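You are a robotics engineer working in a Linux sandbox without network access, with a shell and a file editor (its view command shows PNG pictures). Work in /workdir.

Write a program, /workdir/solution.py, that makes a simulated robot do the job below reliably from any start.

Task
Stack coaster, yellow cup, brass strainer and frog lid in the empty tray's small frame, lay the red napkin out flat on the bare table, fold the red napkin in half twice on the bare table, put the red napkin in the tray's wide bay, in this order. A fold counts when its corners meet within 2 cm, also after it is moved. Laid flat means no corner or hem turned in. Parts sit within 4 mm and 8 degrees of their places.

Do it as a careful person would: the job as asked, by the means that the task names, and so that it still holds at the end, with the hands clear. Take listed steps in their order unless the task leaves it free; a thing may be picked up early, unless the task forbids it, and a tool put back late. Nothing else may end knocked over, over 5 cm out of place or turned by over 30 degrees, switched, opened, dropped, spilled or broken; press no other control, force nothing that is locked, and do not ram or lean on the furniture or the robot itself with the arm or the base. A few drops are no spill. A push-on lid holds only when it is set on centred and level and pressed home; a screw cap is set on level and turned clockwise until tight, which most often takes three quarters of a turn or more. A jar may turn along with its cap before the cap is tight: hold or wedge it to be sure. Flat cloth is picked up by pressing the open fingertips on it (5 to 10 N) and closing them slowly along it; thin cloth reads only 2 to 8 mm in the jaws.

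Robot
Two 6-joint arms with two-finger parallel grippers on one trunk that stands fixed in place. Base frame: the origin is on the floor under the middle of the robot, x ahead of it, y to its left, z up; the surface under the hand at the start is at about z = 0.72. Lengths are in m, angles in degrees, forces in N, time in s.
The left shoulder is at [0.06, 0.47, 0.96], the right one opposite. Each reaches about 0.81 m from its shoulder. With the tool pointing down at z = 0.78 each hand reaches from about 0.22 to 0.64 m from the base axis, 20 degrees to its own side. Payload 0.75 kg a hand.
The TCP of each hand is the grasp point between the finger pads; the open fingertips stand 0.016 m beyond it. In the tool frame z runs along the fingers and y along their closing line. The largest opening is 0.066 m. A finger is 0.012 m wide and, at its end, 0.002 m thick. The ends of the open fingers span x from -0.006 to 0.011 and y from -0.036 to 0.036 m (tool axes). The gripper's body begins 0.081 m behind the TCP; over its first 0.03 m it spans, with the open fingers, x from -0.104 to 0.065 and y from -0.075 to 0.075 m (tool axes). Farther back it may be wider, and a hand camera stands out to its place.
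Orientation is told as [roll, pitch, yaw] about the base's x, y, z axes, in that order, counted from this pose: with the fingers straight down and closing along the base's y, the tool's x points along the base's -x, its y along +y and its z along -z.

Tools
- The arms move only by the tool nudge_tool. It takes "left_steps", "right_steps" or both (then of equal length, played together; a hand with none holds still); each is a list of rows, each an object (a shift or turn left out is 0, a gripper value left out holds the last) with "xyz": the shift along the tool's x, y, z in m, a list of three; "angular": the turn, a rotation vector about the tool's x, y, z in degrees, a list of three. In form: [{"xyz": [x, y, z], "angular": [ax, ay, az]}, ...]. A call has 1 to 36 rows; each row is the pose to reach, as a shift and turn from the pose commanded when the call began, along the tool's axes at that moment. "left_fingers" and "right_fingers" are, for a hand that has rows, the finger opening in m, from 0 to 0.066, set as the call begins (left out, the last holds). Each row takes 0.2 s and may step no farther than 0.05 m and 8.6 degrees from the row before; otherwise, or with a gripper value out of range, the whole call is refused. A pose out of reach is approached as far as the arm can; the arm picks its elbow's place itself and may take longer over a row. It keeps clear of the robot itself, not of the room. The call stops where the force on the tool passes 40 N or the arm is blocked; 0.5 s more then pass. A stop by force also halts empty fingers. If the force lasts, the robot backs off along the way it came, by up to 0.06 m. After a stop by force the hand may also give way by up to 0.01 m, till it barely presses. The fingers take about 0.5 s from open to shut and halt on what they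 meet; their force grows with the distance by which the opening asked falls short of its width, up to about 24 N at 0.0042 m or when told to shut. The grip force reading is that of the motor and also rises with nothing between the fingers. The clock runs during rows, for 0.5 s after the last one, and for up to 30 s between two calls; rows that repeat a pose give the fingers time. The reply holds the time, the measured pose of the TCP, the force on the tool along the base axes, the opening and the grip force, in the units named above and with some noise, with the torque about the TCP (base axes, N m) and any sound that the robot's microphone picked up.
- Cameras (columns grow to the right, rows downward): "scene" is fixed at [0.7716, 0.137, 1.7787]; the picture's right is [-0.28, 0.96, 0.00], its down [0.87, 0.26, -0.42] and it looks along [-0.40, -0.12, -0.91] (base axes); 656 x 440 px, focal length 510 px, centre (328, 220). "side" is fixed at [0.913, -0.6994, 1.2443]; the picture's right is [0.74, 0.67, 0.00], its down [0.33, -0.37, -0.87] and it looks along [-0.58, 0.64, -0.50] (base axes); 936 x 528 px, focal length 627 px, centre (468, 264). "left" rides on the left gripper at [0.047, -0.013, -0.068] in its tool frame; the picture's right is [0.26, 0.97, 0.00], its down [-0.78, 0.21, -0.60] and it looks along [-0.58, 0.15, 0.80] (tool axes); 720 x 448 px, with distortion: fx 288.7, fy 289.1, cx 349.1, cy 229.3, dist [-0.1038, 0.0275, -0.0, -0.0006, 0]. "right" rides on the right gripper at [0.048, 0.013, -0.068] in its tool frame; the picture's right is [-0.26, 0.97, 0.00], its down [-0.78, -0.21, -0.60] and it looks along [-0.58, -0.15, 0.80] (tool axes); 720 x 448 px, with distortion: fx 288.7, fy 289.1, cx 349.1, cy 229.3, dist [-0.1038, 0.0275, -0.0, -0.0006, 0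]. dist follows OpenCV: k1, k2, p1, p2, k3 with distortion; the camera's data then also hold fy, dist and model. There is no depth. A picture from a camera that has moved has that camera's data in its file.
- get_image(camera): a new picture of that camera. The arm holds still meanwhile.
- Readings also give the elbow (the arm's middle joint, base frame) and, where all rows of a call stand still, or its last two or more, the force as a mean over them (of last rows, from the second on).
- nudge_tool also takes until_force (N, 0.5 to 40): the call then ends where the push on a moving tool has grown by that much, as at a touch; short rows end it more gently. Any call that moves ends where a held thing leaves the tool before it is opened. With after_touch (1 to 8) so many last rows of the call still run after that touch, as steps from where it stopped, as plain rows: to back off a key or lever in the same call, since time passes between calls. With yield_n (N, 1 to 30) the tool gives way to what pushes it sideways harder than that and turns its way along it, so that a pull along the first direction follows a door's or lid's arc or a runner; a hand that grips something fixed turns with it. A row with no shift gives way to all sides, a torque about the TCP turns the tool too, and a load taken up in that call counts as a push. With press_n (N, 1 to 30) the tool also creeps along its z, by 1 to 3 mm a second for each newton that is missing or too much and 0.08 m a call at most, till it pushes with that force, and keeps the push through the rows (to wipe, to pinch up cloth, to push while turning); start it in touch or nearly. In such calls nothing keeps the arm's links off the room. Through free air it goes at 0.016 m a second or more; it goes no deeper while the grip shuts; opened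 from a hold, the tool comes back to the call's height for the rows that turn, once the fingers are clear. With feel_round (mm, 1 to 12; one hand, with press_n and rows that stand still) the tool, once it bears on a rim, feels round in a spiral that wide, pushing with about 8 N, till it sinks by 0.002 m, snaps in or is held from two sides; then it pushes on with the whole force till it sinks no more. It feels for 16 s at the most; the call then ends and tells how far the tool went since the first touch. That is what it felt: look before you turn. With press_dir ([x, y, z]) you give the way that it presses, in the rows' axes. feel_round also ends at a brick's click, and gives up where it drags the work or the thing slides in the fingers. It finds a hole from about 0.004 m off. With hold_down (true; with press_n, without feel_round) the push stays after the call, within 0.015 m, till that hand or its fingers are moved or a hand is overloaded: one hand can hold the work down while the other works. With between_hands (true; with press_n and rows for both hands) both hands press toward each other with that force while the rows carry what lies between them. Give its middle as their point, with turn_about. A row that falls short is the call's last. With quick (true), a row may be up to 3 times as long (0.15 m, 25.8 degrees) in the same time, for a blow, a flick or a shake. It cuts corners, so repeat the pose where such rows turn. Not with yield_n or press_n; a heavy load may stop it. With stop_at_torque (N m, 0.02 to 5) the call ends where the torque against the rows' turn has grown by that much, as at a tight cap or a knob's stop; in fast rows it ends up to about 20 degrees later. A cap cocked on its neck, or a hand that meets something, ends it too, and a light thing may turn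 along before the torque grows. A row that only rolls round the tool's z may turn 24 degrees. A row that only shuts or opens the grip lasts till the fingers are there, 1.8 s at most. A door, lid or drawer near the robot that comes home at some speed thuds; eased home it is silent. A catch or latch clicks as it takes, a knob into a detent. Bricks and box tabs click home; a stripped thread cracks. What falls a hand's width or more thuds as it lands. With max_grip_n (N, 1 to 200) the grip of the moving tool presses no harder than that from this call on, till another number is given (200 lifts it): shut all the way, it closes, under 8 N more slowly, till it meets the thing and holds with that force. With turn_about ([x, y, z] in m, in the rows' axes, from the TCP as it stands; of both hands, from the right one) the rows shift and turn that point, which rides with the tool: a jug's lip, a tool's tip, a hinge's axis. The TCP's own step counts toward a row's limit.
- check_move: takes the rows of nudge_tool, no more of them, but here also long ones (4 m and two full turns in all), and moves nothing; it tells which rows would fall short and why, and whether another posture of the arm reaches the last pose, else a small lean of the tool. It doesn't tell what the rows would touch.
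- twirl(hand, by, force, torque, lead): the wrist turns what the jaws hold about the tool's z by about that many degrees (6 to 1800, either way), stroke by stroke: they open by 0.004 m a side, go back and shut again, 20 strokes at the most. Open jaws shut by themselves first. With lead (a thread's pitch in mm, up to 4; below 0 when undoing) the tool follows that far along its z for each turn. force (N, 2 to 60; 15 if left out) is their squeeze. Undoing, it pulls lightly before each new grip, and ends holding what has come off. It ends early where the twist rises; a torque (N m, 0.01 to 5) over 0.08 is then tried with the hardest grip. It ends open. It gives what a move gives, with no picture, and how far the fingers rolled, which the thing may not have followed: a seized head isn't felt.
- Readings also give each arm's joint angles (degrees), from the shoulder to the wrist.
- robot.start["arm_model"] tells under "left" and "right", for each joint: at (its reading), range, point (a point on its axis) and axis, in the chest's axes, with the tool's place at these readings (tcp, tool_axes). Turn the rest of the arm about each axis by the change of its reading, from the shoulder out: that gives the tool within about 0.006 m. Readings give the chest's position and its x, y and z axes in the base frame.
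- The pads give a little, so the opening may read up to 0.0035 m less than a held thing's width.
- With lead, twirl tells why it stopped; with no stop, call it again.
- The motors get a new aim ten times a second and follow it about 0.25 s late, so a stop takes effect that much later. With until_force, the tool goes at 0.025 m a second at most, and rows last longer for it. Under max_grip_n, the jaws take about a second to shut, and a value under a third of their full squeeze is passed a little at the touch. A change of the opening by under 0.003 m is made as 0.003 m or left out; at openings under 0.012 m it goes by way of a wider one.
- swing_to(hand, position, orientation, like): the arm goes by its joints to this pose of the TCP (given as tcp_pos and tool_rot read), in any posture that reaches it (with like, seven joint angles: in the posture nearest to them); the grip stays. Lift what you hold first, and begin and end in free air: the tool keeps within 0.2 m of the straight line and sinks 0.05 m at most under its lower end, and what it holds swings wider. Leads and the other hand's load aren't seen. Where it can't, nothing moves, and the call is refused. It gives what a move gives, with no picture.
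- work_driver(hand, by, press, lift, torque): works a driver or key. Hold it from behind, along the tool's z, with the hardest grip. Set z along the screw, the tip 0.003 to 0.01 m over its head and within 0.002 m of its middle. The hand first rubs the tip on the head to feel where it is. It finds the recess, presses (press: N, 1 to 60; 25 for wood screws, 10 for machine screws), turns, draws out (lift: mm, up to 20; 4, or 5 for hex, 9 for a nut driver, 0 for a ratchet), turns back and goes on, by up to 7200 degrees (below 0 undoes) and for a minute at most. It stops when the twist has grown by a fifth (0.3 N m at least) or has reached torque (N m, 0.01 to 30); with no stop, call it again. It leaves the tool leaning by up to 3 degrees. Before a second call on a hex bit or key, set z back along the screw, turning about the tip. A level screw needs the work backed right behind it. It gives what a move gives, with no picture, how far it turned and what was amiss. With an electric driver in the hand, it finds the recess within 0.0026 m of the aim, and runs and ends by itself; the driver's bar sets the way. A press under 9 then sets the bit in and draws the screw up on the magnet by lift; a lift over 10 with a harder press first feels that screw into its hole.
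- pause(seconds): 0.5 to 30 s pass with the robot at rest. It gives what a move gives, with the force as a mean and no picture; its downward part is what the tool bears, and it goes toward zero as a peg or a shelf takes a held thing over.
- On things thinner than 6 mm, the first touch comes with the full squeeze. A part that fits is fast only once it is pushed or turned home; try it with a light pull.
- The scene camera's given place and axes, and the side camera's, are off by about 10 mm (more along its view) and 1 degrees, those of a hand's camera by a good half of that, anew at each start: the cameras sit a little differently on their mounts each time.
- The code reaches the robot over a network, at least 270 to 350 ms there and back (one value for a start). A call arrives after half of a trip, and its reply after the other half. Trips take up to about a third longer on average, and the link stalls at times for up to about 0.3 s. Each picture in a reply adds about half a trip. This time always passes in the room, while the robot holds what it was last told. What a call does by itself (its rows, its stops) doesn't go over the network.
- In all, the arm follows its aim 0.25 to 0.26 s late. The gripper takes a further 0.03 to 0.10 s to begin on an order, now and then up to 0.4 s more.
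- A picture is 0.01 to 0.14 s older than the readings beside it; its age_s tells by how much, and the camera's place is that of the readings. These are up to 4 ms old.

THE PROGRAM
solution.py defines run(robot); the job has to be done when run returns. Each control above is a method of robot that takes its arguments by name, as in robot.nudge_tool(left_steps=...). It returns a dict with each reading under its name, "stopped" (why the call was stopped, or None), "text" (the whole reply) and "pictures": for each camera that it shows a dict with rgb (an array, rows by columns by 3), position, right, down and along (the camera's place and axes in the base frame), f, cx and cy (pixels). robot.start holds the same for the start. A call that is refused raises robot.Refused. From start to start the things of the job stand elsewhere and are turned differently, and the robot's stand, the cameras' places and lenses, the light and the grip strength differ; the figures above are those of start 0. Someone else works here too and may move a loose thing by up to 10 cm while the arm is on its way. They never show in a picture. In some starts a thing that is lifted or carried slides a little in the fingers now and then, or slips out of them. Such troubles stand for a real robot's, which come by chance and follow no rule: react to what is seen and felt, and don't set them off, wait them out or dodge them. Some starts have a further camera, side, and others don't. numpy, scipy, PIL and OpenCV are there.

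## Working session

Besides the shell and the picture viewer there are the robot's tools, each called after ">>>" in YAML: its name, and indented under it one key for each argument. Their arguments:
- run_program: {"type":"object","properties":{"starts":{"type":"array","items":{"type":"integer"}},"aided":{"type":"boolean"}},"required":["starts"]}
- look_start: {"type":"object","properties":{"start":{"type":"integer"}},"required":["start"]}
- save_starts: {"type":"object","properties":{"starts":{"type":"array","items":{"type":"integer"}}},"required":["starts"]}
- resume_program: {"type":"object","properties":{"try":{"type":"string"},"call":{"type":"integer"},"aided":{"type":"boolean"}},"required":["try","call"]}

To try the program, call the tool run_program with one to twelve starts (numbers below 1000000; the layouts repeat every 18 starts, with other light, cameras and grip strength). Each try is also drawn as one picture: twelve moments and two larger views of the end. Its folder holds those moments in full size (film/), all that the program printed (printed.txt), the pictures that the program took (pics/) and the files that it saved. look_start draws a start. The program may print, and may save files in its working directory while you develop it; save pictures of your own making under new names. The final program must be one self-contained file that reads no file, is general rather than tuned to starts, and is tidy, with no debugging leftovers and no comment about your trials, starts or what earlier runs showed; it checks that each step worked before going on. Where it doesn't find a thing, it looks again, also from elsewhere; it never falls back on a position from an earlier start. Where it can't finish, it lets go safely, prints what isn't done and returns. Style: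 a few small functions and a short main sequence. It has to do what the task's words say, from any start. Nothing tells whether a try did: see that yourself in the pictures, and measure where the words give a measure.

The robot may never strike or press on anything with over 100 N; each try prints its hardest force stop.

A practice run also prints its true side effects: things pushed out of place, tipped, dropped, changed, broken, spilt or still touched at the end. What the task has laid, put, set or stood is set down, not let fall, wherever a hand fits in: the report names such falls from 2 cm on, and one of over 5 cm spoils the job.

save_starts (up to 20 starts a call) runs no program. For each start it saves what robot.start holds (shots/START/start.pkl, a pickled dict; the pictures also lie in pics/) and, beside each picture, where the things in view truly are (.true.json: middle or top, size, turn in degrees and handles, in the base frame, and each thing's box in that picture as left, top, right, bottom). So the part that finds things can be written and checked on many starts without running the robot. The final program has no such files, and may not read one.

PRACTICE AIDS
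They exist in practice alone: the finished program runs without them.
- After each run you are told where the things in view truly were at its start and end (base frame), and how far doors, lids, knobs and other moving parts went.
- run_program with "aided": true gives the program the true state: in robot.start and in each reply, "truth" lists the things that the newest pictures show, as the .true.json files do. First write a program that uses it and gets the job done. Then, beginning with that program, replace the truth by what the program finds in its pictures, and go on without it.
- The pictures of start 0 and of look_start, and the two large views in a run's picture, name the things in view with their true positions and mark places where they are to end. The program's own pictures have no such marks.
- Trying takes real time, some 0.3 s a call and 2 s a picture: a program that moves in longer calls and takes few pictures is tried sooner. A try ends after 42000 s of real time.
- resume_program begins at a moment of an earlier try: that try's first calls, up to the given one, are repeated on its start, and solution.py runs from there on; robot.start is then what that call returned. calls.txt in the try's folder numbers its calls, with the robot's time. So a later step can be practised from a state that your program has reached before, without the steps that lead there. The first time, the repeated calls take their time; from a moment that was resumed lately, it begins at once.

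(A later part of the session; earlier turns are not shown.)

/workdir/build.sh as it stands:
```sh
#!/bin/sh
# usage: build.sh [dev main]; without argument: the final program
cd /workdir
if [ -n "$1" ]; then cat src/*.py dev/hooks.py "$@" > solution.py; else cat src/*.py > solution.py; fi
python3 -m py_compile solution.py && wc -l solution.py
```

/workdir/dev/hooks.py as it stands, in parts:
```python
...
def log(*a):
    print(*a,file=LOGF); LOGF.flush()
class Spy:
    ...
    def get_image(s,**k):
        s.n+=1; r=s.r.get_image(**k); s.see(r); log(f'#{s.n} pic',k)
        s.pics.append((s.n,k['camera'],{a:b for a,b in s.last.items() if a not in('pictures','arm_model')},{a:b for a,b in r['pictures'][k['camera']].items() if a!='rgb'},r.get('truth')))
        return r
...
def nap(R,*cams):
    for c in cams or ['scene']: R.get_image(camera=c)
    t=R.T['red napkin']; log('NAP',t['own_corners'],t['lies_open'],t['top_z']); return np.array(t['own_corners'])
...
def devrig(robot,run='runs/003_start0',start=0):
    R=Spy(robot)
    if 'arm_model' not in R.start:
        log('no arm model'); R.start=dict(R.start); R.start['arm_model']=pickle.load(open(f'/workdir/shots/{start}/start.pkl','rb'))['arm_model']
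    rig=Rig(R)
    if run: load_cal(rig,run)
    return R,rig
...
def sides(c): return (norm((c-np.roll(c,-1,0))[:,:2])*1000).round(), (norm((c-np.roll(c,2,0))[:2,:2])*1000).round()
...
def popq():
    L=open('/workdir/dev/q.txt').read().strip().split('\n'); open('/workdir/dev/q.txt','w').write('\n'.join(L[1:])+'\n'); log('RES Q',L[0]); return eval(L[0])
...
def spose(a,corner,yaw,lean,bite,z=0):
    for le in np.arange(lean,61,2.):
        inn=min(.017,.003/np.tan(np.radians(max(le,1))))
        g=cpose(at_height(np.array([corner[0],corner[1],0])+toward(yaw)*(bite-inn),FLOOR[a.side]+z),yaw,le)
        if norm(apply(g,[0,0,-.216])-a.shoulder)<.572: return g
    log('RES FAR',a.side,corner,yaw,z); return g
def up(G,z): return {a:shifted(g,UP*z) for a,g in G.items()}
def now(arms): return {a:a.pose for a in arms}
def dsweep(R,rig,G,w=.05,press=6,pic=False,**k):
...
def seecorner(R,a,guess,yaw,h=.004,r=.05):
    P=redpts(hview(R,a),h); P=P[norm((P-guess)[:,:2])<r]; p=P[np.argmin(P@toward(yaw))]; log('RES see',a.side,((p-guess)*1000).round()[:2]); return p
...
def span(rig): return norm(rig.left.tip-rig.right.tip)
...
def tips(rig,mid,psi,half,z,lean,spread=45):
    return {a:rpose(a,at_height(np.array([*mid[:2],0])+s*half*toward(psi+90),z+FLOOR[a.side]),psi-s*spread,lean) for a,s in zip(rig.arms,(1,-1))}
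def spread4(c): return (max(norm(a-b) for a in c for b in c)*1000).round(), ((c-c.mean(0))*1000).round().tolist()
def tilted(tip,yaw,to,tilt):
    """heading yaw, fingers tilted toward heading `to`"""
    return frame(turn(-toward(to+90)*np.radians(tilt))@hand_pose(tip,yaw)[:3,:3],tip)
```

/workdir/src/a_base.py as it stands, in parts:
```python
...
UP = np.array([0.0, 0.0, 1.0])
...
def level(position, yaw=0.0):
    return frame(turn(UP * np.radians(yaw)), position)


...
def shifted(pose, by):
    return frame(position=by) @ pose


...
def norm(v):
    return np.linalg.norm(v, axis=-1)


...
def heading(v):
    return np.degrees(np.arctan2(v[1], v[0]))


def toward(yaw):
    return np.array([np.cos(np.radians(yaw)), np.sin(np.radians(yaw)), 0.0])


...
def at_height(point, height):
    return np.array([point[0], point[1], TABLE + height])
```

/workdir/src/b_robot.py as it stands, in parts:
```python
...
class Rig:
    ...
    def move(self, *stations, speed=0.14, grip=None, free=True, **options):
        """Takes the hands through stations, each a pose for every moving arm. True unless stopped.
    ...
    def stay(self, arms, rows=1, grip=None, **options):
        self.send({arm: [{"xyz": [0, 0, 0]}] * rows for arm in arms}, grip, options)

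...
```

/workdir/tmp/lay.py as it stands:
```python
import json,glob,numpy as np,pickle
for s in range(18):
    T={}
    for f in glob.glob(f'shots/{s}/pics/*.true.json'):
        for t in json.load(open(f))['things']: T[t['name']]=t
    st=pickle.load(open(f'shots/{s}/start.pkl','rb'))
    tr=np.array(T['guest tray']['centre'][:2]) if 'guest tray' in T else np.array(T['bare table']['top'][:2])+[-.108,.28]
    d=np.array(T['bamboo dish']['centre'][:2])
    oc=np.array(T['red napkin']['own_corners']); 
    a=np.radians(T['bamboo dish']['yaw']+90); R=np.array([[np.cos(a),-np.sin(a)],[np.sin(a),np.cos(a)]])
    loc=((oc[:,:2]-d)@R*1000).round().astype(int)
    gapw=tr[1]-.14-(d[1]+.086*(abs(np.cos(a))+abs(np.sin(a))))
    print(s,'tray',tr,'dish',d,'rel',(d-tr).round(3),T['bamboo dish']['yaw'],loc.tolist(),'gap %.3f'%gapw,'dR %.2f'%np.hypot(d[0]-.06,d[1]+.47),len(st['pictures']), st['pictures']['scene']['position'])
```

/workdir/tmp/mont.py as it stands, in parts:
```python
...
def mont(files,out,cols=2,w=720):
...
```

```bash
cd /workdir && grep -E "RES|NAP" runs/053_start0/dev.txt | cut -c1-420; ls runs/053_start0/pics | tr '\n' ' '; cat show.sh res.sh tmp/mont.py; tail -25 runs/052_start0/solution.py
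```

```text
NAP [[0.47, 0.169, 0.721], [0.47, 0.173, 0.723], [0.288, -0.013, 0.727], [0.28, -0.01, 0.721]] 0.51 0.742
RES see left [-4. -1.]
RES see right [2. 5.]
RES sweep left [-0. -1. -1.] [ 0. -3. -2.] [ 1. -5. -2.] w 0.0024
RES sweep right [ 1.  2. -1.] [ 2.  2. -0.] [ 5.  3. -1.] w 0.0035
RES span 0.09498362408214785
RES span 0.09696575619177451
NAP [[0.29, 0.08, 0.749], [0.305, 0.077, 0.77], [0.286, 0.057, 1.02], [0.281, 0.062, 0.999]] 0.09 1.026
RES span 0.0944511253359729
NAP [[0.319, 0.08, 0.729], [0.357, 0.08, 0.732], [0.489, 0.056, 0.826], [0.483, 0.06, 0.805]] 0.34 0.833
RES free [0.319 0.08  0.729] [0.357 0.08  0.732]
RES span 0.09389098771004284
NAP [[0.309, 0.073, 0.735], [0.344, 0.079, 0.722], [0.357, 0.076, 0.788], [0.35, 0.079, 0.766]] 0.26 0.794
RES held (np.float64(72.0), [[-31.0, -4.0, -18.0], [4.0, 2.0, -31.0], [17.0, -1.0, 35.0], [10.0, 2.0, 13.0]])
RES span 0.09302408696312159
NAP [[0.305, 0.073, 0.734], [0.34, 0.077, 0.722], [0.343, 0.075, 0.761], [0.336, 0.078, 0.741]] 0.25 0.768
RES held (np.float64(47.0), [[-26.0, -3.0, -6.0], [9.0, 1.0, -18.0], [12.0, -1.0, 21.0], [5.0, 2.0, 1.0]])
NAP [[0.305, 0.074, 0.733], [0.34, 0.077, 0.721], [0.334, 0.075, 0.739], [0.333, 0.085, 0.721]] 0.26 0.752
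RES err (np.float64(37.0), [[-23.0, -4.0, 4.0], [12.0, -1.0, -8.0], [6.0, -3.0, 10.0], [5.0, 7.0, -8.0]])
NAP [[0.305, 0.074, 0.733], [0.34, 0.077, 0.721], [0.334, 0.075, 0.739], [0.333, 0.085, 0.721]] 0.26 0.752
RES {'name': 'red napkin', 'centre': [0.394, 0.018, 0.729], 'corners': [[0.469, 0.079, 0.735], [0.305, 0.074, 0.733], [0.327, -0.043, 0.734], [0.453, -0.054, 0.732]], 'top_z': 0.752, 'own_corners': [[0.305, 0.074, 0.733], [0.34, 0.077, 0.721], [0.334, 0.075, 0.739], [0.333, 0.085, 0.721]], 'lies_open': 0.26}
211_side.json 211_side.png 212_scene.json 212_scene.png 214_left.json 214_left.png 215_right.json 215_right.png 219_left.json 219_left.png 222_left.json 222_left.png 224_right.json 224_right.png 226_right.json 226_right.png 229_side.json 229_side.png 232_side.json 232_side.png 233_left.json 233_left.png 234_right.json 234_right.png 236_side.json 236_side.png 237_left.json 237_left.png 238_right.json 238_right.png 240_scene.json 240_scene.png 243_left.json 243_left.png 244_right.json 244_right.png 245_side.json 245_side.png 247_scene.json 247_scene.png 248_side.json 248_side.png #!/bin/sh
# show.sh [n pics] [cols] [width] [grep pattern]: last run's log and pictures
cd /workdir; r=$(ls -d runs/* | tail -1); echo $r
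grep -E "${4:-.}" $r/dev.txt | cut -c1-200
python3 tmp/mont.py ${2:-3} ${3:-520} $(ls $r/pics/*.png | tail -${1:-9})
#!/bin/sh
# res.sh N [pattern of pics] [n pics per run] [cols] [width]: results of the last N runs
cd /workdir; f=""
for r in $(ls -d runs/* | tail -$1); do echo $r; grep -E "^RES|Error|Trouble" $r/dev.txt $r/printed.txt -h | cut -c1-220; f="$f $(ls $r/pics/*.png | grep -E "${2:-side|left|right}" | tail -${3:-3})"; done
python3 tmp/mont.py ${4:-3} ${5:-480} $f
import sys,cv2,numpy as np,glob,os
def mont(files,out,cols=2,w=720):
    ims=[]
    for f in files:
        im=cv2.imread(f) if isinstance(f,str) else f
        h=int(w*448/720); s=min(w/im.shape[1],h/im.shape[0])
        im=cv2.resize(im,None,fx=s,fy=s,interpolation=cv2.INTER_AREA if s<1 else cv2.INTER_CUBIC)
        c=np.zeros((h,w,3),np.uint8); c[:min(h,im.shape[0]),:min(w,im.shape[1])]=im[:h,:w]
        if isinstance(f,str): cv2.putText(c,os.path.basename(f)[:-4],(5,18),0,0.55,(0,255,0),2)
        ims.append(c)
    while len(ims)%cols: ims.append(ims[0]*0)
    cv2.imwrite(out,np.vstack([np.hstack(ims[i:i+cols]) for i in range(0,len(ims),cols)]))
if __name__=='__main__':
    mont(sys.argv[3:],'/workdir/tmp/v.png',int(sys.argv[1]),int(sys.argv[2]))
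            g=hand_pose(p,yaw+dy,le)
            if norm(apply(g,[0,0,-.216])-a.shoulder)<.57:
                cost=abs(dy)+1.2*(le-lean)
                if best is None or cost<best[0]: best=(cost,g)
                break
    if best is None: log('RES FAR',a.side,p); return g
    return best[1]
def tips(rig,mid,psi,half,z,lean,spread=45):
    return {a:rpose(a,at_height(np.array([*mid[:2],0])+s*half*toward(psi+90),z+FLOOR[a.side]),psi-s*spread,lean) for a,s in zip(rig.arms,(1,-1))}
def run(robot):
    R,rig=devrig(robot); L,A=rig.arms
    c=nap(R)
    if not dsweep(R,rig,{L:spose(L,c[1],-45,10,.023),A:spose(A,c[2],45,10,.023)}): return
    H=.121
    rig.move(tips(rig,[.32,0],0,.116,.04,10))
    psi=-40; mid=np.array([.385,.06,0]); P=lambda s,z:tips(rig,mid+toward(psi)*s,psi,H,z,10)
    mv=lambda *s,**k:(rig.move(*s,free=False,**k),log('RES span',span(rig)))
    mv(tips(rig,[.33,0],0,H,.18,10),tips(rig,[.34,.04],-20,H,.29,10),P(-.06,.28)); nap(R,'side')
    mv(P(-.04,.225),P(.02,.20),P(.14,.085),speed=.1); c=nap(R,'side')
    T=(c[0],c[3]); mid=(T[0]+T[1])/2*[1,1,0]; psi=heading(T[0]-T[1])-90; log('RES free',T,psi,norm(T[0]-T[1]))
    E=lambda c:[((c[i]-c[j])@level([0,0,0],psi)[:3,:3]*1000).round() for i,j in((1,0),(2,3))]
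    mv(P(.08,.075),P(.03,.04),speed=.08); c=nap(R,'side'); log('RES held',E(c))
    mv(P(.014,.014),speed=.04); log('RES held',E(nap(R,'left','right')))
    rig.stay(rig.arms,1,.045); rig.move(up(now(rig.arms),.05),speed=.08); c=nap(R,'left','right'); log('RES err',E(c),sides(c))
    rig.move(up(now(rig.arms),.05),{L:hand_pose([.28,.05,.88],0,20),A:hand_pose([.30,-.25,.88],60,10)}); c=nap(R,'scene','side'); log('RES',R.T['red napkin'])
```

```bash
cd /workdir/runs/053_start0/pics && python3 /workdir/tmp/mont.py 3 600 211_side.png 214_left.png 219_left.png 222_left.png 229_side.png 232_side.png 233_left.png 236_side.png 248_side.png
```

```text
(no output)
```

View /workdir/tmp/v.png

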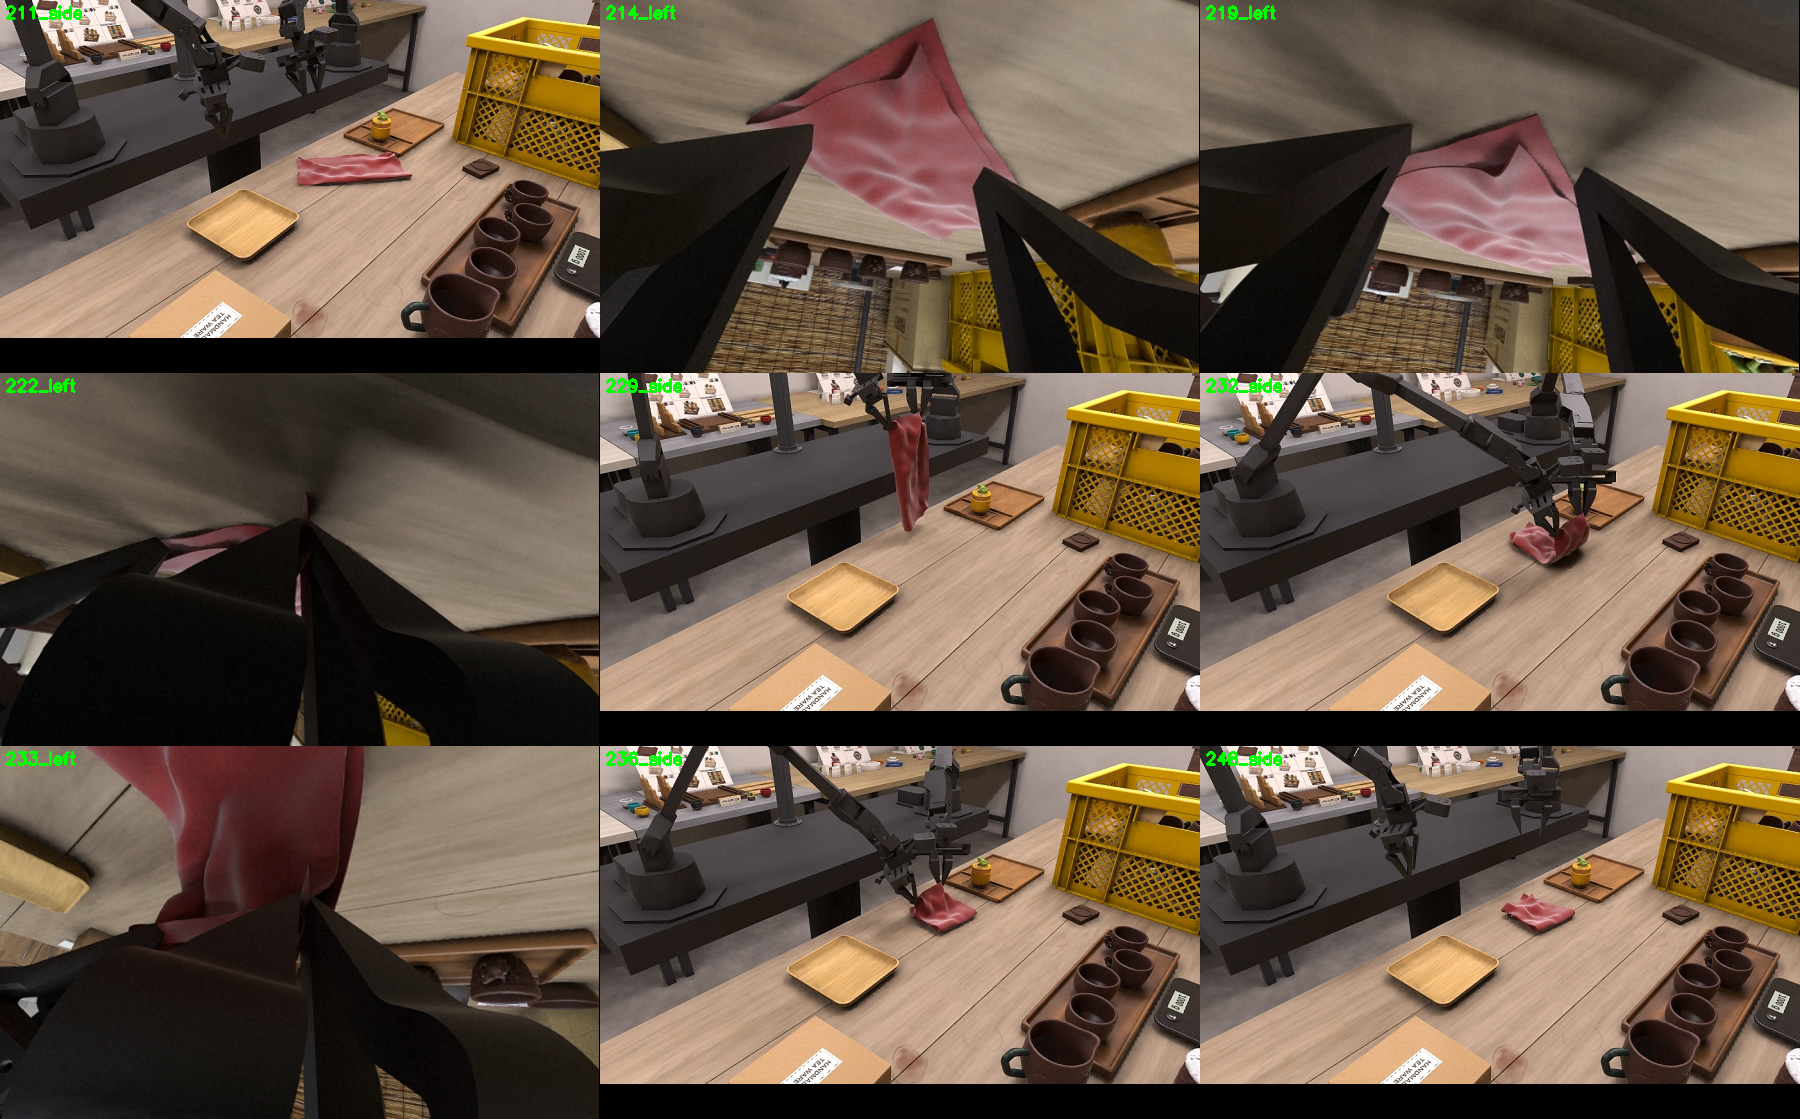

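```bash
cd /workdir && python3 tmp/lay.py | cut -c1-200; grep -E "RES|NAP" runs/052_start0/dev.txt | cut -c1-260; tail -30 runs/052_start0/calls.txt | cut -c1-120
```

```text
0 tray [0.385 0.32 ] dish [ 0.401 -0.297] rel [ 0.016 -0.617] -86.0 [[-78, 75], [-83, -62], [75, -73], [71, 77]] gap 0.385 dR 0.38 4 [0.7716 0.137  1.7787]
1 tray [0.385 0.32 ] dish [ 0.41  -0.265] rel [ 0.025 -0.585] -77.0 [[-78, 75], [-83, -63], [74, -75], [71, 76]] gap 0.342 dR 0.41 4 [0.6186 0.021  1.8307]
2 tray [0.485 0.37 ] dish [ 0.53  -0.273] rel [ 0.045 -0.643] -83.0 [[-78, 75], [-83, -62], [75, -74], [71, 77]] gap 0.407 dR 0.51 4 [0.5064 0.3018 1.8268]
3 tray [0.435 0.37 ] dish [ 0.471 -0.211] rel [ 0.036 -0.581] -82.0 [[-77, 75], [-84, -62], [74, -75], [71, 76]] gap 0.344 dR 0.49 4 [0.5909 0.1019 1.8466]
4 tray [0.385 0.32 ] dish [ 0.427 -0.33 ] rel [ 0.042 -0.65 ] -101.0 [[-79, 74], [-83, -63], [75, -74], [71, 77]] gap 0.409 dR 0.39 4 [ 0.6167 -0.033   1.8215]
5 tray [0.385 0.42 ] dish [ 0.419 -0.262] rel [ 0.034 -0.682] -97.0 [[-79, 75], [-84, -63], [74, -75], [70, 76]] gap 0.446 dR 0.41 4 [0.8378 0.1539 2.1508]
6 tray [0.335 0.32 ] dish [ 0.421 -0.285] rel [ 0.086 -0.605] -80.0 [[-78, 76], [-83, -63], [74, -74], [70, 77]] gap 0.365 dR 0.41 4 [ 0.6861 -0.0755  2.1533]
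7 tray [0.385 0.32 ] dish [ 0.5   -0.269] rel [ 0.115 -0.589] -127.0 [[-79, 75], [-83, -63], [75, -73], [70, 78]] gap 0.329 dR 0.48 4 [0.792  0.3446 1.8796]
8 tray [0.385 0.32 ] dish [ 0.464 -0.354] rel [ 0.079 -0.674] -92.0 [[-79, 74], [-84, -63], [75, -73], [70, 77]] gap 0.445 dR 0.42 4 [ 0.1378 -0.2885  2.0934]
9 tray [0.385 0.22 ] dish [ 0.458 -0.387] rel [ 0.073 -0.607] -98.0 [[-78, 76], [-84, -61], [74, -74], [71, 76]] gap 0.370 dR 0.41 4 [0.6076 0.0439 1.7842]
10 tray [0.385 0.22 ] dish [ 0.441 -0.404] rel [ 0.056 -0.624] -108.0 [[-78, 76], [-84, -62], [74, -74], [71, 77]] gap 0.376 dR 0.39 4 [ 0.4494 -0.2535  1.7831]
11 tray [0.385 0.42 ] dish [ 0.475 -0.173] rel [ 0.09  -0.593] -110.0 [[-78, 75], [-82, -63], [75, -74], [71, 77]] gap 0.343 dR 0.51 4 [ 0.5793 -0.1073  1.8256]
12 tray [0.485 0.42 ] dish [ 0.609 -0.19 ] rel [ 0.124 -0.61 ] -68.0 [[-79, 75], [-83, -64], [75, -74], [71, 76]] gap 0.358 dR 0.62 4 [0.7095 0.1049 1.8168]
13 tray [0.385 0.42 ] dish [ 0.496 -0.188] rel [ 0.111 -0.608] -87.0 [[-78, 75], [-83, -63], [74, -75], [71, 75]] gap 0.378 dR 0.52 4 [0.7897 0.2897 2.153 ]
14 tray [0.385 0.42 ] dish [ 0.387 -0.203] rel [ 0.002 -0.623] -94.0 [[-77, 76], [-84, -62], [74, -75], [72, 75]] gap 0.391 dR 0.42 4 [0.7839 0.4008 2.1344]
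15 tray [0.435 0.37 ] dish [ 0.486 -0.223] rel [ 0.051 -0.593] -99.0 [[-79, 75], [-83, -64], [76, -74], [71, 76]] gap 0.355 dR 0.49 4 [ 0.6176 -0.1333  1.8159]
16 tray [0.335 0.27 ] dish [ 0.447 -0.345] rel [ 0.112 -0.615] -90.0 [[-78, 75], [-83, -63], [75, -74], [71, 77]] gap 0.389 dR 0.41 4 [ 0.5559 -0.1841  1.7914]
17 tray [0.335 0.37 ] dish [ 0.325 -0.312] rel [-0.01  -0.682] -102.0 [[-78, 74], [-83, -64], [75, -74], [71, 76]] gap 0.440 dR 0.31 4 [ 0.3643 -0.1144  1.8344]
NAP [[0.566, 0.159, 0.732], [0.305, 0.141, 0.721], [0.315, -0.127, 0.721], [0.581, -0.113, 0.731]] 0.95 0.734
RES sweep left [-0. -3.  1.] [-0. -4. -2.] [-3. -8. -2.] w 0.0016
RES sweep right [ 0.  4. -0.] [ 0.  4. -1.] [-1.  6. -1.] w 0.0014
RES span 0.24213579749109027
NAP [[0.449, 0.203, 0.77], [0.415, 0.202, 1.001], [0.247, 0.005, 1.006], [0.28, -0.008, 0.761]] 0.17 1.014
RES span 0.24056730897747508
NAP [[0.477, 0.176, 0.721], [0.57, 0.07, 0.801], [0.401, -0.125, 0.813], [0.281, -0.009, 0.721]] 0.71 0.821
RES free (array([0.477, 0.176, 0.721]), array([ 0.281, -0.009,  0.721])) -46.65374946115739 0.26951994360343723
RES span 0.23908892340055943
NAP [[0.477, 0.177, 0.721], [0.487, 0.156, 0.757], [0.297, -0.022, 0.768], [0.281, -0.009, 0.721]] 0.51 0.774
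RES held [array([22., -7., 36.]), array([20.,  3., 47.])]
RES span 0.23816995706562727
NAP [[0.477, 0.174, 0.72], [0.477, 0.167, 0.735], [0.288, -0.011, 0.741], [0.281, -0.009, 0.721]] 0.5 0.748
RES held [array([ 5., -5., 15.]), array([ 6.,  4., 20.])]
NAP [[0.47, 0.169, 0.721], [0.47, 0.173, 0.723], [0.288, -0.013, 0.727], [0.28, -0.01, 0.721]] 0.51 0.742
RES err [array([-3.,  3.,  2.]), array([8., 4., 6.])] (array([  4., 260.,   9., 261.]), array([257., 264.]))
NAP [[0.47, 0.169, 0.721], [0.47, 0.173, 0.723], [0.288, -0.013, 0.727], [0.28, -0.01, 0.721]] 0.51 0.742
RES {'name': 'red napkin', 'centre': [0.42, 0.044, 0.724], 'corners': [[0.557, 0.108, 0.732], [0.467, 0.179, 0.728], [0.28, -0.01, 0.721], [0.375, -0.107, 0.725]], 'top_z': 0.742, 'own_corners': [[0.47, 0.169, 0.721], [0.47, 0.173, 0.723], [0.288, -0.013, 0.72
144 222.9 s get_image
145 229.2 s nudge_tool
146 229.5 s get_image
147 230.9 s nudge_tool
148 232.2 s nudge_tool
149 232.5 s get_image
150 233.0 s get_image
151 234.6 s nudge_tool
152 236.1 s nudge_tool
153 237.6 s nudge_tool
154 239.0 s nudge_tool
155 240.5 s nudge_tool
156 242.9 s nudge_tool
157 244.2 s nudge_tool
158 248.5 s nudge_tool
159 248.9 s get_image
160 253.4 s nudge_tool
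161 253.7 s get_image
162 257.0 s nudge_tool
163 257.4 s get_image
164 259.2 s nudge_tool
165 259.6 s get_image
166 260.1 s get_image
167 262.0 s nudge_tool
168 263.6 s nudge_tool
169 264.0 s get_image
170 264.4 s get_image
171 269.7 s nudge_tool
172 270.1 s get_image
173 270.6 s get_image
```

```bash
cd /workdir && cat > dev/x6.py <<'EOF'
def mm(v): return (np.asarray(v)*1000).round().astype(int).tolist()
def loc(v,psi): return mm(np.asarray(v)@level([0,0,0],psi)[:3,:3])
def f1a(R,rig,mid=(.385,.035),psi=-40,far=(.14,.085),**k):
    L,A=rig.arms; c=nap(R)
    if not dsweep(R,rig,{L:spose(L,c[1],-45,10,.023),A:spose(A,c[2],45,10,.023)}): raise Trouble
    H=.121; rig.move(tips(rig,[.32,0],0,.116,.04,10))
    mid=np.array([*mid,0]); P=lambda s,z:tips(rig,mid+toward(psi)*s,psi,H,z,10)
    rig.move(tips(rig,[.33,0],0,H,.18,10),tips(rig,[.34,.02],psi/2,H,.29,10),P(-.06,.28),free=False)
    rig.move(P(-.04,.225),P(.02,.20),P(*far),speed=.1,free=False); nap(R,'side'); log('RES f1a',R.n)
def f1b(R,rig,over=0,lat=0,H=.121,**k):
    L,A=rig.arms; c=nap(R); mid=(c[0]+c[3])/2*[1,1,0]; psi=heading(c[0]-c[3])-90; mid=mid-toward(psi+90)*lat
    P=lambda s,z:tips(rig,mid+toward(psi)*s,psi,H,z,10)
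    rig.move(P(.08-over,.075),P(.03-over,.04),speed=.08,free=False); rig.move(P(.014-over,.014),speed=.04,free=False)
    rig.stay(rig.arms,1,.045); rig.move(up(now(rig.arms),.05),speed=.08); c=nap(R,'side')
    log('RES f1',R.n,'L',loc(c[1]-c[0],psi),'R',loc(c[2]-c[3],psi),sides(c)[0])
def f2a(R,rig,bite=.024,w=.064,dyaw=0,side=0,mid2=(.33,0),**k):
    L,A=rig.arms; c=nap(R); D=c[3]; psi=heading(c[0]-c[3]); M=D+toward(psi-90)*.135
    G={L:spose(L,D,psi-45,30,.022),A:spose(A,M,psi+45,30,.022)}
    rig.move(up(G,.10),up(G,.05),grip=w); R.get_image(camera='left'); M=seecorner(R,A,M,psi+45)
    G={L:spose(L,D+toward(psi+45)*side,psi-45+dyaw,30,bite),A:spose(A,M,psi+45,30,.024)}
    if not dsweep(R,rig,G,w): raise Trouble
    c=nap(R,'left'); log('RES tips T,B in hand',mm(c[2]-L.tip),mm(c[3]-L.tip))
    H=span(rig)/2+.001; rig.move(up(now(rig.arms),.04)); m=(L.tip+A.tip)/2; mid=np.array([*mid2,0])
    rig.move(tips(rig,m+toward(psi)*.04,psi,H,.18,30),tips(rig,[.34,-.01],psi/2,H,.29,30),tips(rig,mid-toward(0)*.05,0,H,.28,30),free=False)
    c=nap(R,'side'); log('RES hang',R.n,'H',round(H,4),'free T-B',mm(c[1]-c[0]),'held T-B',mm(c[2]-c[3]))
def f2b(R,rig,mid2=(.33,0),far2=((.14,.085),(.17,.07),(.20,.06)),back=.014,zrel=.02,**k):
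    L,A=rig.arms; H=span(rig)/2; mid=np.array([*mid2,0]); P=lambda s,z:tips(rig,mid+toward(0)*s,0,H,z,30)
    rig.move(P(-.04,.225),P(.02,.20),speed=.1,free=False)
    for f in far2:
        rig.move(P(*f),speed=.1,free=False); c=nap(R); log('RES far',f,'B',mm(c[0]),'T-B',mm(c[1]-c[0]))
    R.get_image(camera='side'); mid=(c[0]+c[1])/2*[1,1,0]-toward(90)*(H+.012)
    rig.move(P(.08,.08),P(.03,.045),speed=.08,free=False); rig.move(P(back,zrel),speed=.04,free=False); log('RES held',spread4(nap(R)))
    rig.stay(rig.arms,1,.05); rig.move(up(now(rig.arms),.05),speed=.08); c=nap(R,'left','side'); log('RES f2',R.n,spread4(c))
def run(robot):
    R,rig=devrig(robot); q=popq()
    for s in q['do'].split(): globals()[s](R,rig,**q)
EOF
echo "dict(do='f1a f1b f2a f2b',over=.010,lat=.004)" > dev/q.txt; ./build.sh dev/x6.py
```

```text
449 solution.py
```

>>> resume_program:
  try: "043_start0"
  call: 149
  aided: true

```text
start 0: the program ran to its end; ended at 309 s after 46 calls; force stops 0; side effects: cup lotus was pushed out of place; dish frog was pushed out of place; cup carved was pushed out of place; picture: runs/055_start0/film.png
truly, at the start (base frame, m): wooden coaster middle [0.597, 0.286, 0.728], turned 164.0 degrees; yellow guest cup middle [0.587, 0.156, 0.745], turned 103.0 degrees; brass strainer middle [0.428, 0.124, 0.736], turned 94.0 degrees; frog lid middle [0.366, 0.035, 0.737], turned -45.0 degrees; red napkin middle [0.399, -0.296, 0.738], its own corners [[0.318, -0.228, 0.749], [0.323, -0.365, 0.748], [0.481, -0.365, 0.725], [0.466, -0.215, 0.73]], 31% lying open; bare table top [0.493, 0.04, 0.72], turned -90.0 degrees; tray's wide bay top [0.385, 0.364, 0.726], turned -90.0 degrees; guest tray middle [0.385, 0.32, 0.728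], turned -90.0 degrees; bamboo dish middle [0.401, -0.297, 0.731], turned -86.0 degrees; spare wooden slat middle [0.692, 0.385, 0.886], turned -90.0 degrees; white-rimmed tasting cup middle [0.795, 0.153, 0.754], turned -160.0 degrees
truly, at the end (base frame, m): wooden coaster middle [0.665, 0.268, 0.728], turned 167.0 degrees; yellow guest cup middle [0.387, 0.229, 0.751], turned 134.0 degrees; brass strainer middle [0.387, 0.229, 0.77], turned 136.0 degrees; frog lid middle [0.387, 0.228, 0.797], turned 10.0 degrees; red napkin middle [0.419, 0.034, 0.729], its own corners [[0.318, 0.066, 0.726], [0.373, 0.114, 0.732], [0.348, 0.089, 0.731], [0.358, 0.084, 0.722]], 28% lying open; bare table top [0.493, 0.04, 0.72], turned -90.0 degrees; tray's wide bay top [0.385, 0.364, 0.726], turned -90.0 degrees; guest tray middle [0.385, 0.32, 0.728], turned -90.0 degrees; bamboo dish middle [0.402, -0.297, 0.731], turned -86.0 degrees; moss-glazed tasting cup middle [0.799, -0.031, 0.754], turned 150.0 degrees; white-rimmed tasting cup middle [0.795, 0.153, 0.754], turned -160.0 degrees
truly, parts that move: tea scale tare button slides from 0 (shut) to 2 (open) mm: -0 at the start, -0 to -0 on the way, -0 at the end
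```

```bash
cd /workdir && ./res.sh 1 "side|left" 9 3 600
```

```text
runs/055_start0
RES Q dict(do='f1a f1b f2a f2b',over=.010,lat=.004)
RES sweep left [-0. -3.  1.] [-0. -4. -2.] [-3. -8. -2.] w 0.0016
RES sweep right [-0.  3. -0.] [-0.  3. -1.] [ 0.  5. -1.] w 0.0014
RES f1a 11
RES f1 17 L [4, -7, 1] R [-8, 2, 5] [  8. 264.   9. 273.]
RES see right [-17.   3.]
RES sweep left [-2. -2. -2.] [-2. -3. -2.] [-3. -5. -2.] w 0.003
RES sweep right [ 5. -2. -1.] [ 5. -2. -1.] [ 8. -1. -1.] w 0.0019
RES tips T,B in hand [-27, 1, 10] [-19, 1, -3]
RES hang 31 H 0.0438 free T-B [2, 6, 32] held T-B [-5, 7, 12]
RES far (0.14, 0.085) B [312, 60, 730] T-B [54, 37, 15]
RES far (0.17, 0.07) B [314, 62, 728] T-B [54, 34, 18]
RES far (0.2, 0.06) B [332, 70, 728] T-B [54, 24, 22]
RES held (np.float64(73.0), [[-33.0, -21.0, -13.0], [24.0, 22.0, 0.0], [2.0, 2.0, 13.0], [7.0, -5.0, 0.0]])
RES f2 46 (np.float64(73.0), [[-31.0, -22.0, -2.0], [24.0, 26.0, 4.0], [-1.0, 1.0, 3.0], [9.0, -4.0, -6.0]])
```

View /workdir/tmp/v.png

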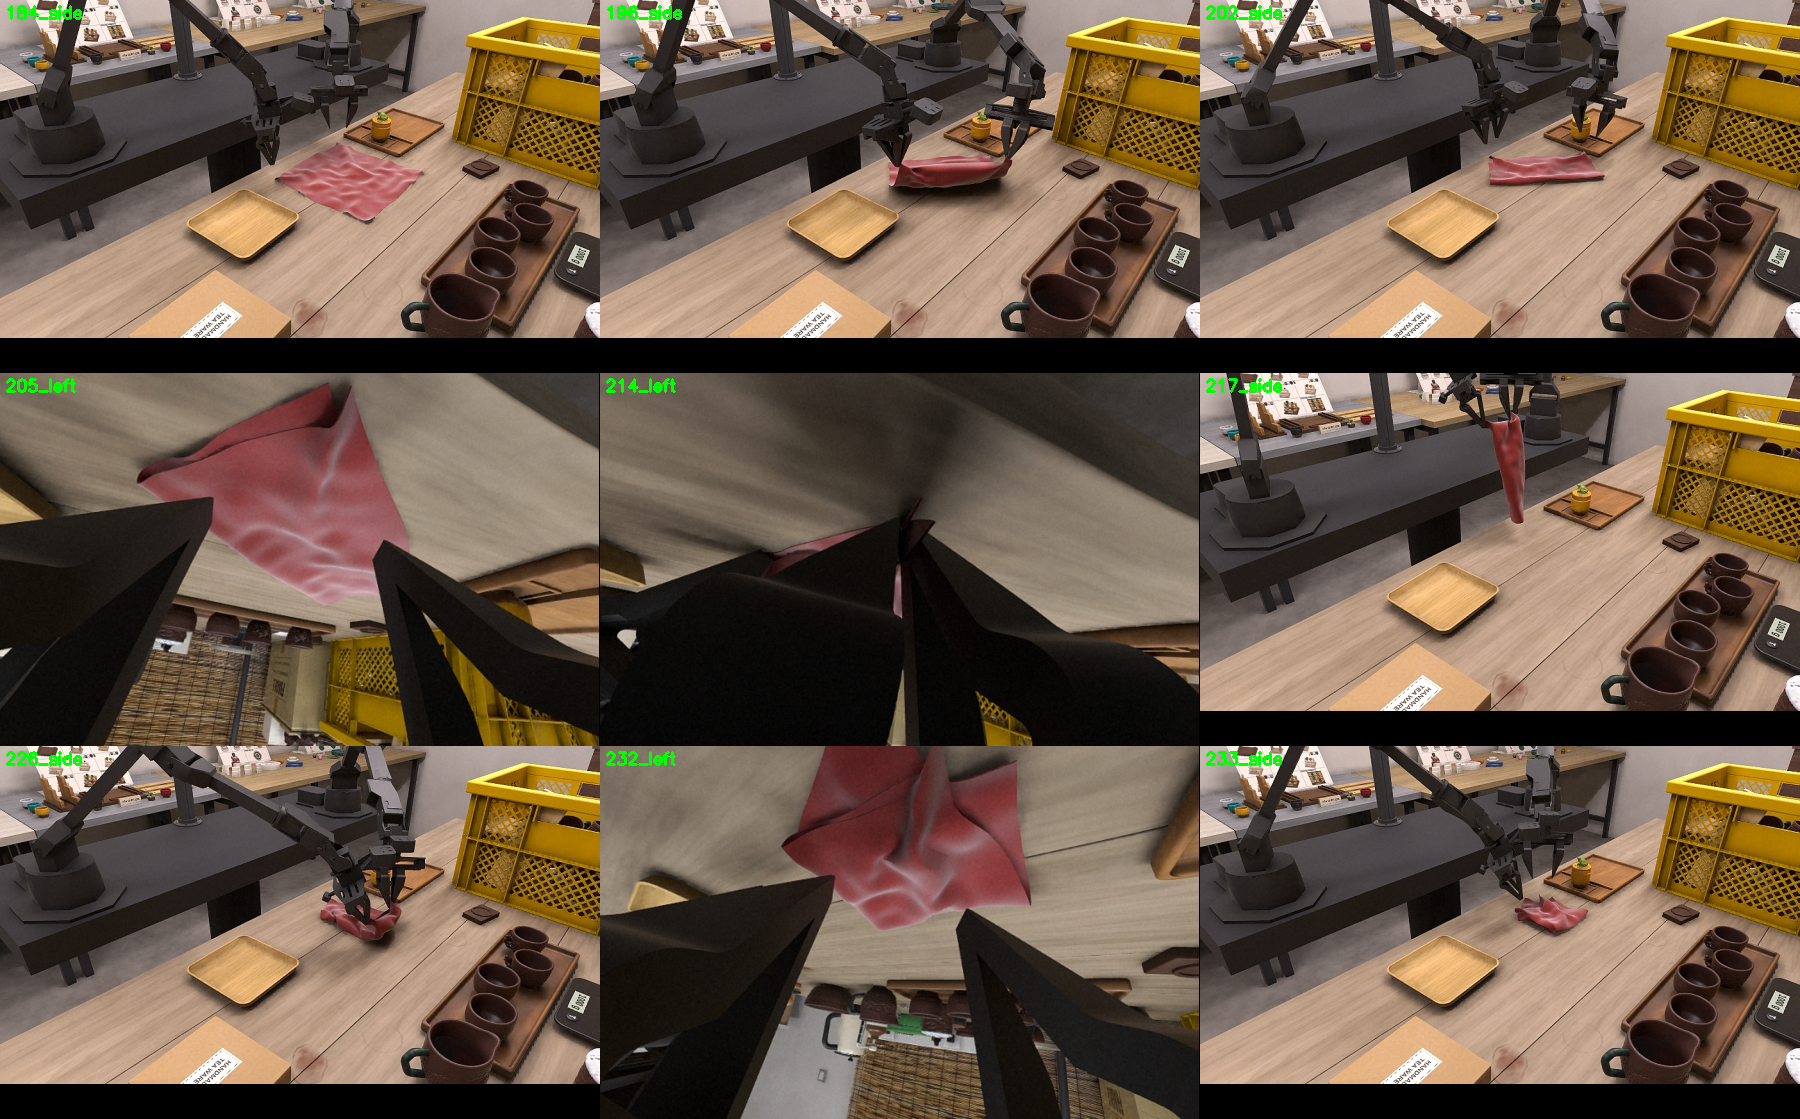

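```bash
cd /workdir
python3 - <<'EOF'
s=open('dev/x6.py').read()
s=s.replace("def run(robot):",'''def reach(a,p,yaw,want=(0,0),top=44):
    """pose with heading yaw, tilt vector nearest to want (deg, toward +x,+y) that is in reach"""
    best=None
    for tx in np.arange(-top,top+1,2.):
        for ty in np.arange(-top,top+1,2.):
            t=np.hypot(tx,ty)
            if t>top: continue
            d=np.array([tx,ty,0])/max(t,1e-9)*np.sin(np.radians(t))-UP*np.cos(np.radians(t))
            cost=np.hypot(tx-want[0],ty-want[1])+3000*max(0,norm(p-.216*d-a.shoulder)-.568)
            if best is None or cost<best[0]: best=(cost,tx,ty)
    return tilted(p,yaw,heading(best[1:]),np.hypot(*best[1:]))
def g2a(R,rig,bite=.024,w=.064,**k):
    L,A=rig.arms; c=nap(R); D=c[3]; psi=heading(c[0]-c[3]); M=D+toward(psi-90)*.135
    G={L:spose(L,D,psi-45,30,.022),A:spose(A,M,psi+45,30,.022)}
    rig.move(up(G,.10),up(G,.05),grip=w); M=seecorner(R,A,M,psi+45)
    G={L:spose(L,D,psi-45,30,bite),A:spose(A,M,psi+45,30,.024)}
    if not dsweep(R,rig,G,w): raise Trouble
    c=nap(R); log('RES tips T,B in hand',mm(c[2]-L.tip),mm(c[3]-L.tip),'span',span(rig))
    S=now(rig.arms); rig.move(up(S,.02),{a:shifted(g,toward(psi)*.03+UP*.055) for a,g in S.items()},{a:shifted(g,toward(psi)*.085+UP*.085) for a,g in S.items()},speed=.08,free=False)
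    nap(R,'side'); log('RES g2a',R.n,'psi',psi,'D',D,'len',norm(c[0]-D),'tips',L.tip,A.tip)
def g2b(R,rig,psi=45,yaw=0,zrel=.04,short=.05,pitch=20,wipe=0,zw=.012,op=.045,wide=0,**k):
    L,A=rig.arms; c=nap(R); T=(c[0]+c[1])/2*[1,1,0]; u=toward(psi); n=toward(psi+90)
    lat={a:(a.tip-T)@n+s*wide for a,s in zip(rig.arms,(1,-1))}
    def P(s,z,f=1):
        return {a:reach(a,at_height(T-u*s+n*lat[a],z+FLOOR[a.side]),psi-sg*(45+yaw*f),(u*(21-(21+pitch)*f)-n*sg*21)[:2]) for a,sg in zip(rig.arms,(1,-1))}
    rig.move(P(.115,.085,.5),P(short+.02,max(.06,zrel+.01),1),speed=.08,free=False); rig.move(P(short,zrel),speed=.04,free=False)
    c=nap(R,'side'); E=lambda c:[loc(c[i]-at_height(T,0),psi) for i in range(4)]; log('RES held',E(c))
    rig.stay(rig.arms,1,op); c=nap(R,'side'); log('RES open',E(c))
    if wipe:
        rig.move(P(short+wipe,zw+.01),P(short+wipe,zw),speed=.08,free=False); rig.move(P(0,zw),speed=.06,free=False)
    rig.move(up(now(rig.arms),.06),speed=.08); c=nap(R,'left','side'); log('RES f2',R.n,E(c),spread4(c)[0])
def run(robot):''')
open('dev/x6.py','w').write(s)
EOF
echo "dict(do='g2a g2b',psi=46,yaw=0,zrel=.045,short=.05)" > dev/q.txt; ./build.sh dev/x6.py; grep -E "NAP" runs/055_start0/dev.txt | sed -n 4p
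```

```text
480 solution.py
NAP [[0.445, 0.179, 0.721], [0.443, 0.171, 0.722], [0.269, -0.027, 0.726], [0.274, -0.034, 0.721]] 0.51 0.739
```

>>> resume_program:
  try: "055_start0"
  call: 166
  aided: true

```text
start 0: the program ran to its end; ended at 300 s after 21 calls; force stops 0; side effects: cup lotus was pushed out of place; dish frog was pushed out of place; cup carved was pushed out of place; picture: runs/056_start0/film.png
truly, at the start (base frame, m): wooden coaster middle [0.597, 0.286, 0.728], turned 164.0 degrees; yellow guest cup middle [0.587, 0.156, 0.745], turned 103.0 degrees; brass strainer middle [0.428, 0.124, 0.736], turned 94.0 degrees; frog lid middle [0.366, 0.035, 0.737], turned -45.0 degrees; red napkin middle [0.399, -0.296, 0.738], its own corners [[0.318, -0.228, 0.749], [0.323, -0.365, 0.748], [0.481, -0.365, 0.725], [0.466, -0.215, 0.73]], 31% lying open; bare table top [0.493, 0.04, 0.72], turned -90.0 degrees; tray's wide bay top [0.385, 0.364, 0.726], turned -90.0 degrees; guest tray middle [0.385, 0.32, 0.728], turned -90.0 degrees; bamboo dish middle [0.401, -0.297, 0.731], turned -86.0 degrees; spare wooden slat middle [0.692, 0.385, 0.886], turned -90.0 degrees; white-rimmed tasting cup middle [0.795, 0.153, 0.754], turned -160.0 degrees
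truly, at the end (base frame, m): wooden coaster middle [0.665, 0.268, 0.728], turned 167.0 degrees; yellow guest cup middle [0.387, 0.229, 0.751], turned 134.0 degrees; brass strainer middle [0.387, 0.229, 0.77], turned 136.0 degrees; frog lid middle [0.387, 0.228, 0.797], turned 10.0 degrees; red napkin middle [0.441, 0.079, 0.73], its own corners [[0.444, 0.174, 0.721], [0.435, 0.168, 0.721], [0.405, 0.155, 0.733], [0.384, 0.111, 0.723]], 25% lying open; bare table top [0.493, 0.04, 0.72], turned -90.0 degrees; tray's wide bay top [0.385, 0.364, 0.726], turned -90.0 degrees; guest tray middle [0.385, 0.32, 0.728], turned -90.0 degrees; moss-glazed tasting cup middle [0.799, -0.031, 0.754], turned 150.0 degrees; white-rimmed tasting cup middle [0.795, 0.153, 0.754], turned -160.0 degrees; bamboo dish middle [0.402, -0.297, 0.731], turned -86.0 degrees; wooden tea tray middle [0.815, 0.015, 0.73], turned -91.0 degrees; pitted tasting cup middle [0.827, 0.057, 0.756], turned 175.0 degrees; spare wooden slat middle [0.688, 0.399, 0.885], turned -92.0 degrees; black tasting cup middle [0.824, -0.13, 0.756], turned 125.0 degrees; white tea cup middle [0.697, 0.472, 0.872], turned 143.0 degrees
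truly, parts that move: tea scale tare button slides from 0 (shut) to 2 (open) mm: -0 at the start, -0 to -0 on the way, -0 at the end
```

```bash
cd /workdir && cat > tmp/crop.py <<'EOF'
import sys,cv2,glob,os,re
sys.path.insert(0,'/workdir/tmp'); from mont import mont
# crop.py nruns npics cols [pattern]: side pictures cropped to the work area
n,k,cols=map(int,sys.argv[1:4]); pat=sys.argv[4] if len(sys.argv)>4 else 'side|left|right'; ims=[]
for r in sorted(glob.glob('/workdir/runs/*'))[-n:]:
    for f in [f for f in sorted(glob.glob(r+'/pics/*.png')) if re.search(pat,f)][-k:]:
        im=cv2.imread(f)
        if 'side' in f: im=cv2.resize(im[170:350,400:690],(720,448),interpolation=cv2.INTER_CUBIC)
        cv2.putText(im,r.split('/')[-1][:3]+' '+os.path.basename(f)[:-4],(5,22),0,.8,(0,255,0),2); ims.append(im)
mont(ims,'/workdir/tmp/v.png',cols,int(sys.argv[5]) if len(sys.argv)>5 else 400)
EOF
./res.sh 1 >tmp/o.txt; cat tmp/o.txt; python3 tmp/crop.py 1 5 3 'side|left' 480
```

```text
runs/056_start0
RES Q dict(do='g2a g2b',psi=46,yaw=0,zrel=.045,short=.05)
RES see right [-16.   4.]
RES sweep left [-2. -0. -2.] [-2. -0. -2.] [-3. -2. -2.] w 0.0027
RES sweep right [ 5. -0. -1.] [ 6.  1. -1.] [ 8.  1. -1.] w 0.0024
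RES tips T,B in hand [-27, 1, 12] [-18, 2, -3] span 0.08704878427132481
RES g2a 12 psi 51.241914347415054 D [ 0.274 -0.034  0.721] len 0.2683076592272386 tips [0.3533 0.038  0.8029] [ 0.4127 -0.0199  0.8075]
RES held [[5, 0, 1], [-4, 1, 1], [-51, -8, 65], [-58, -15, 51]]
RES open [[5, 0, 1], [-5, 2, 1], [-35, -3, 57], [-80, -7, 12]]
RES f2 21 [[6, -1, 1], [-5, 2, 1], [-35, 14, 13], [-81, -1, 3]] 87.0
```

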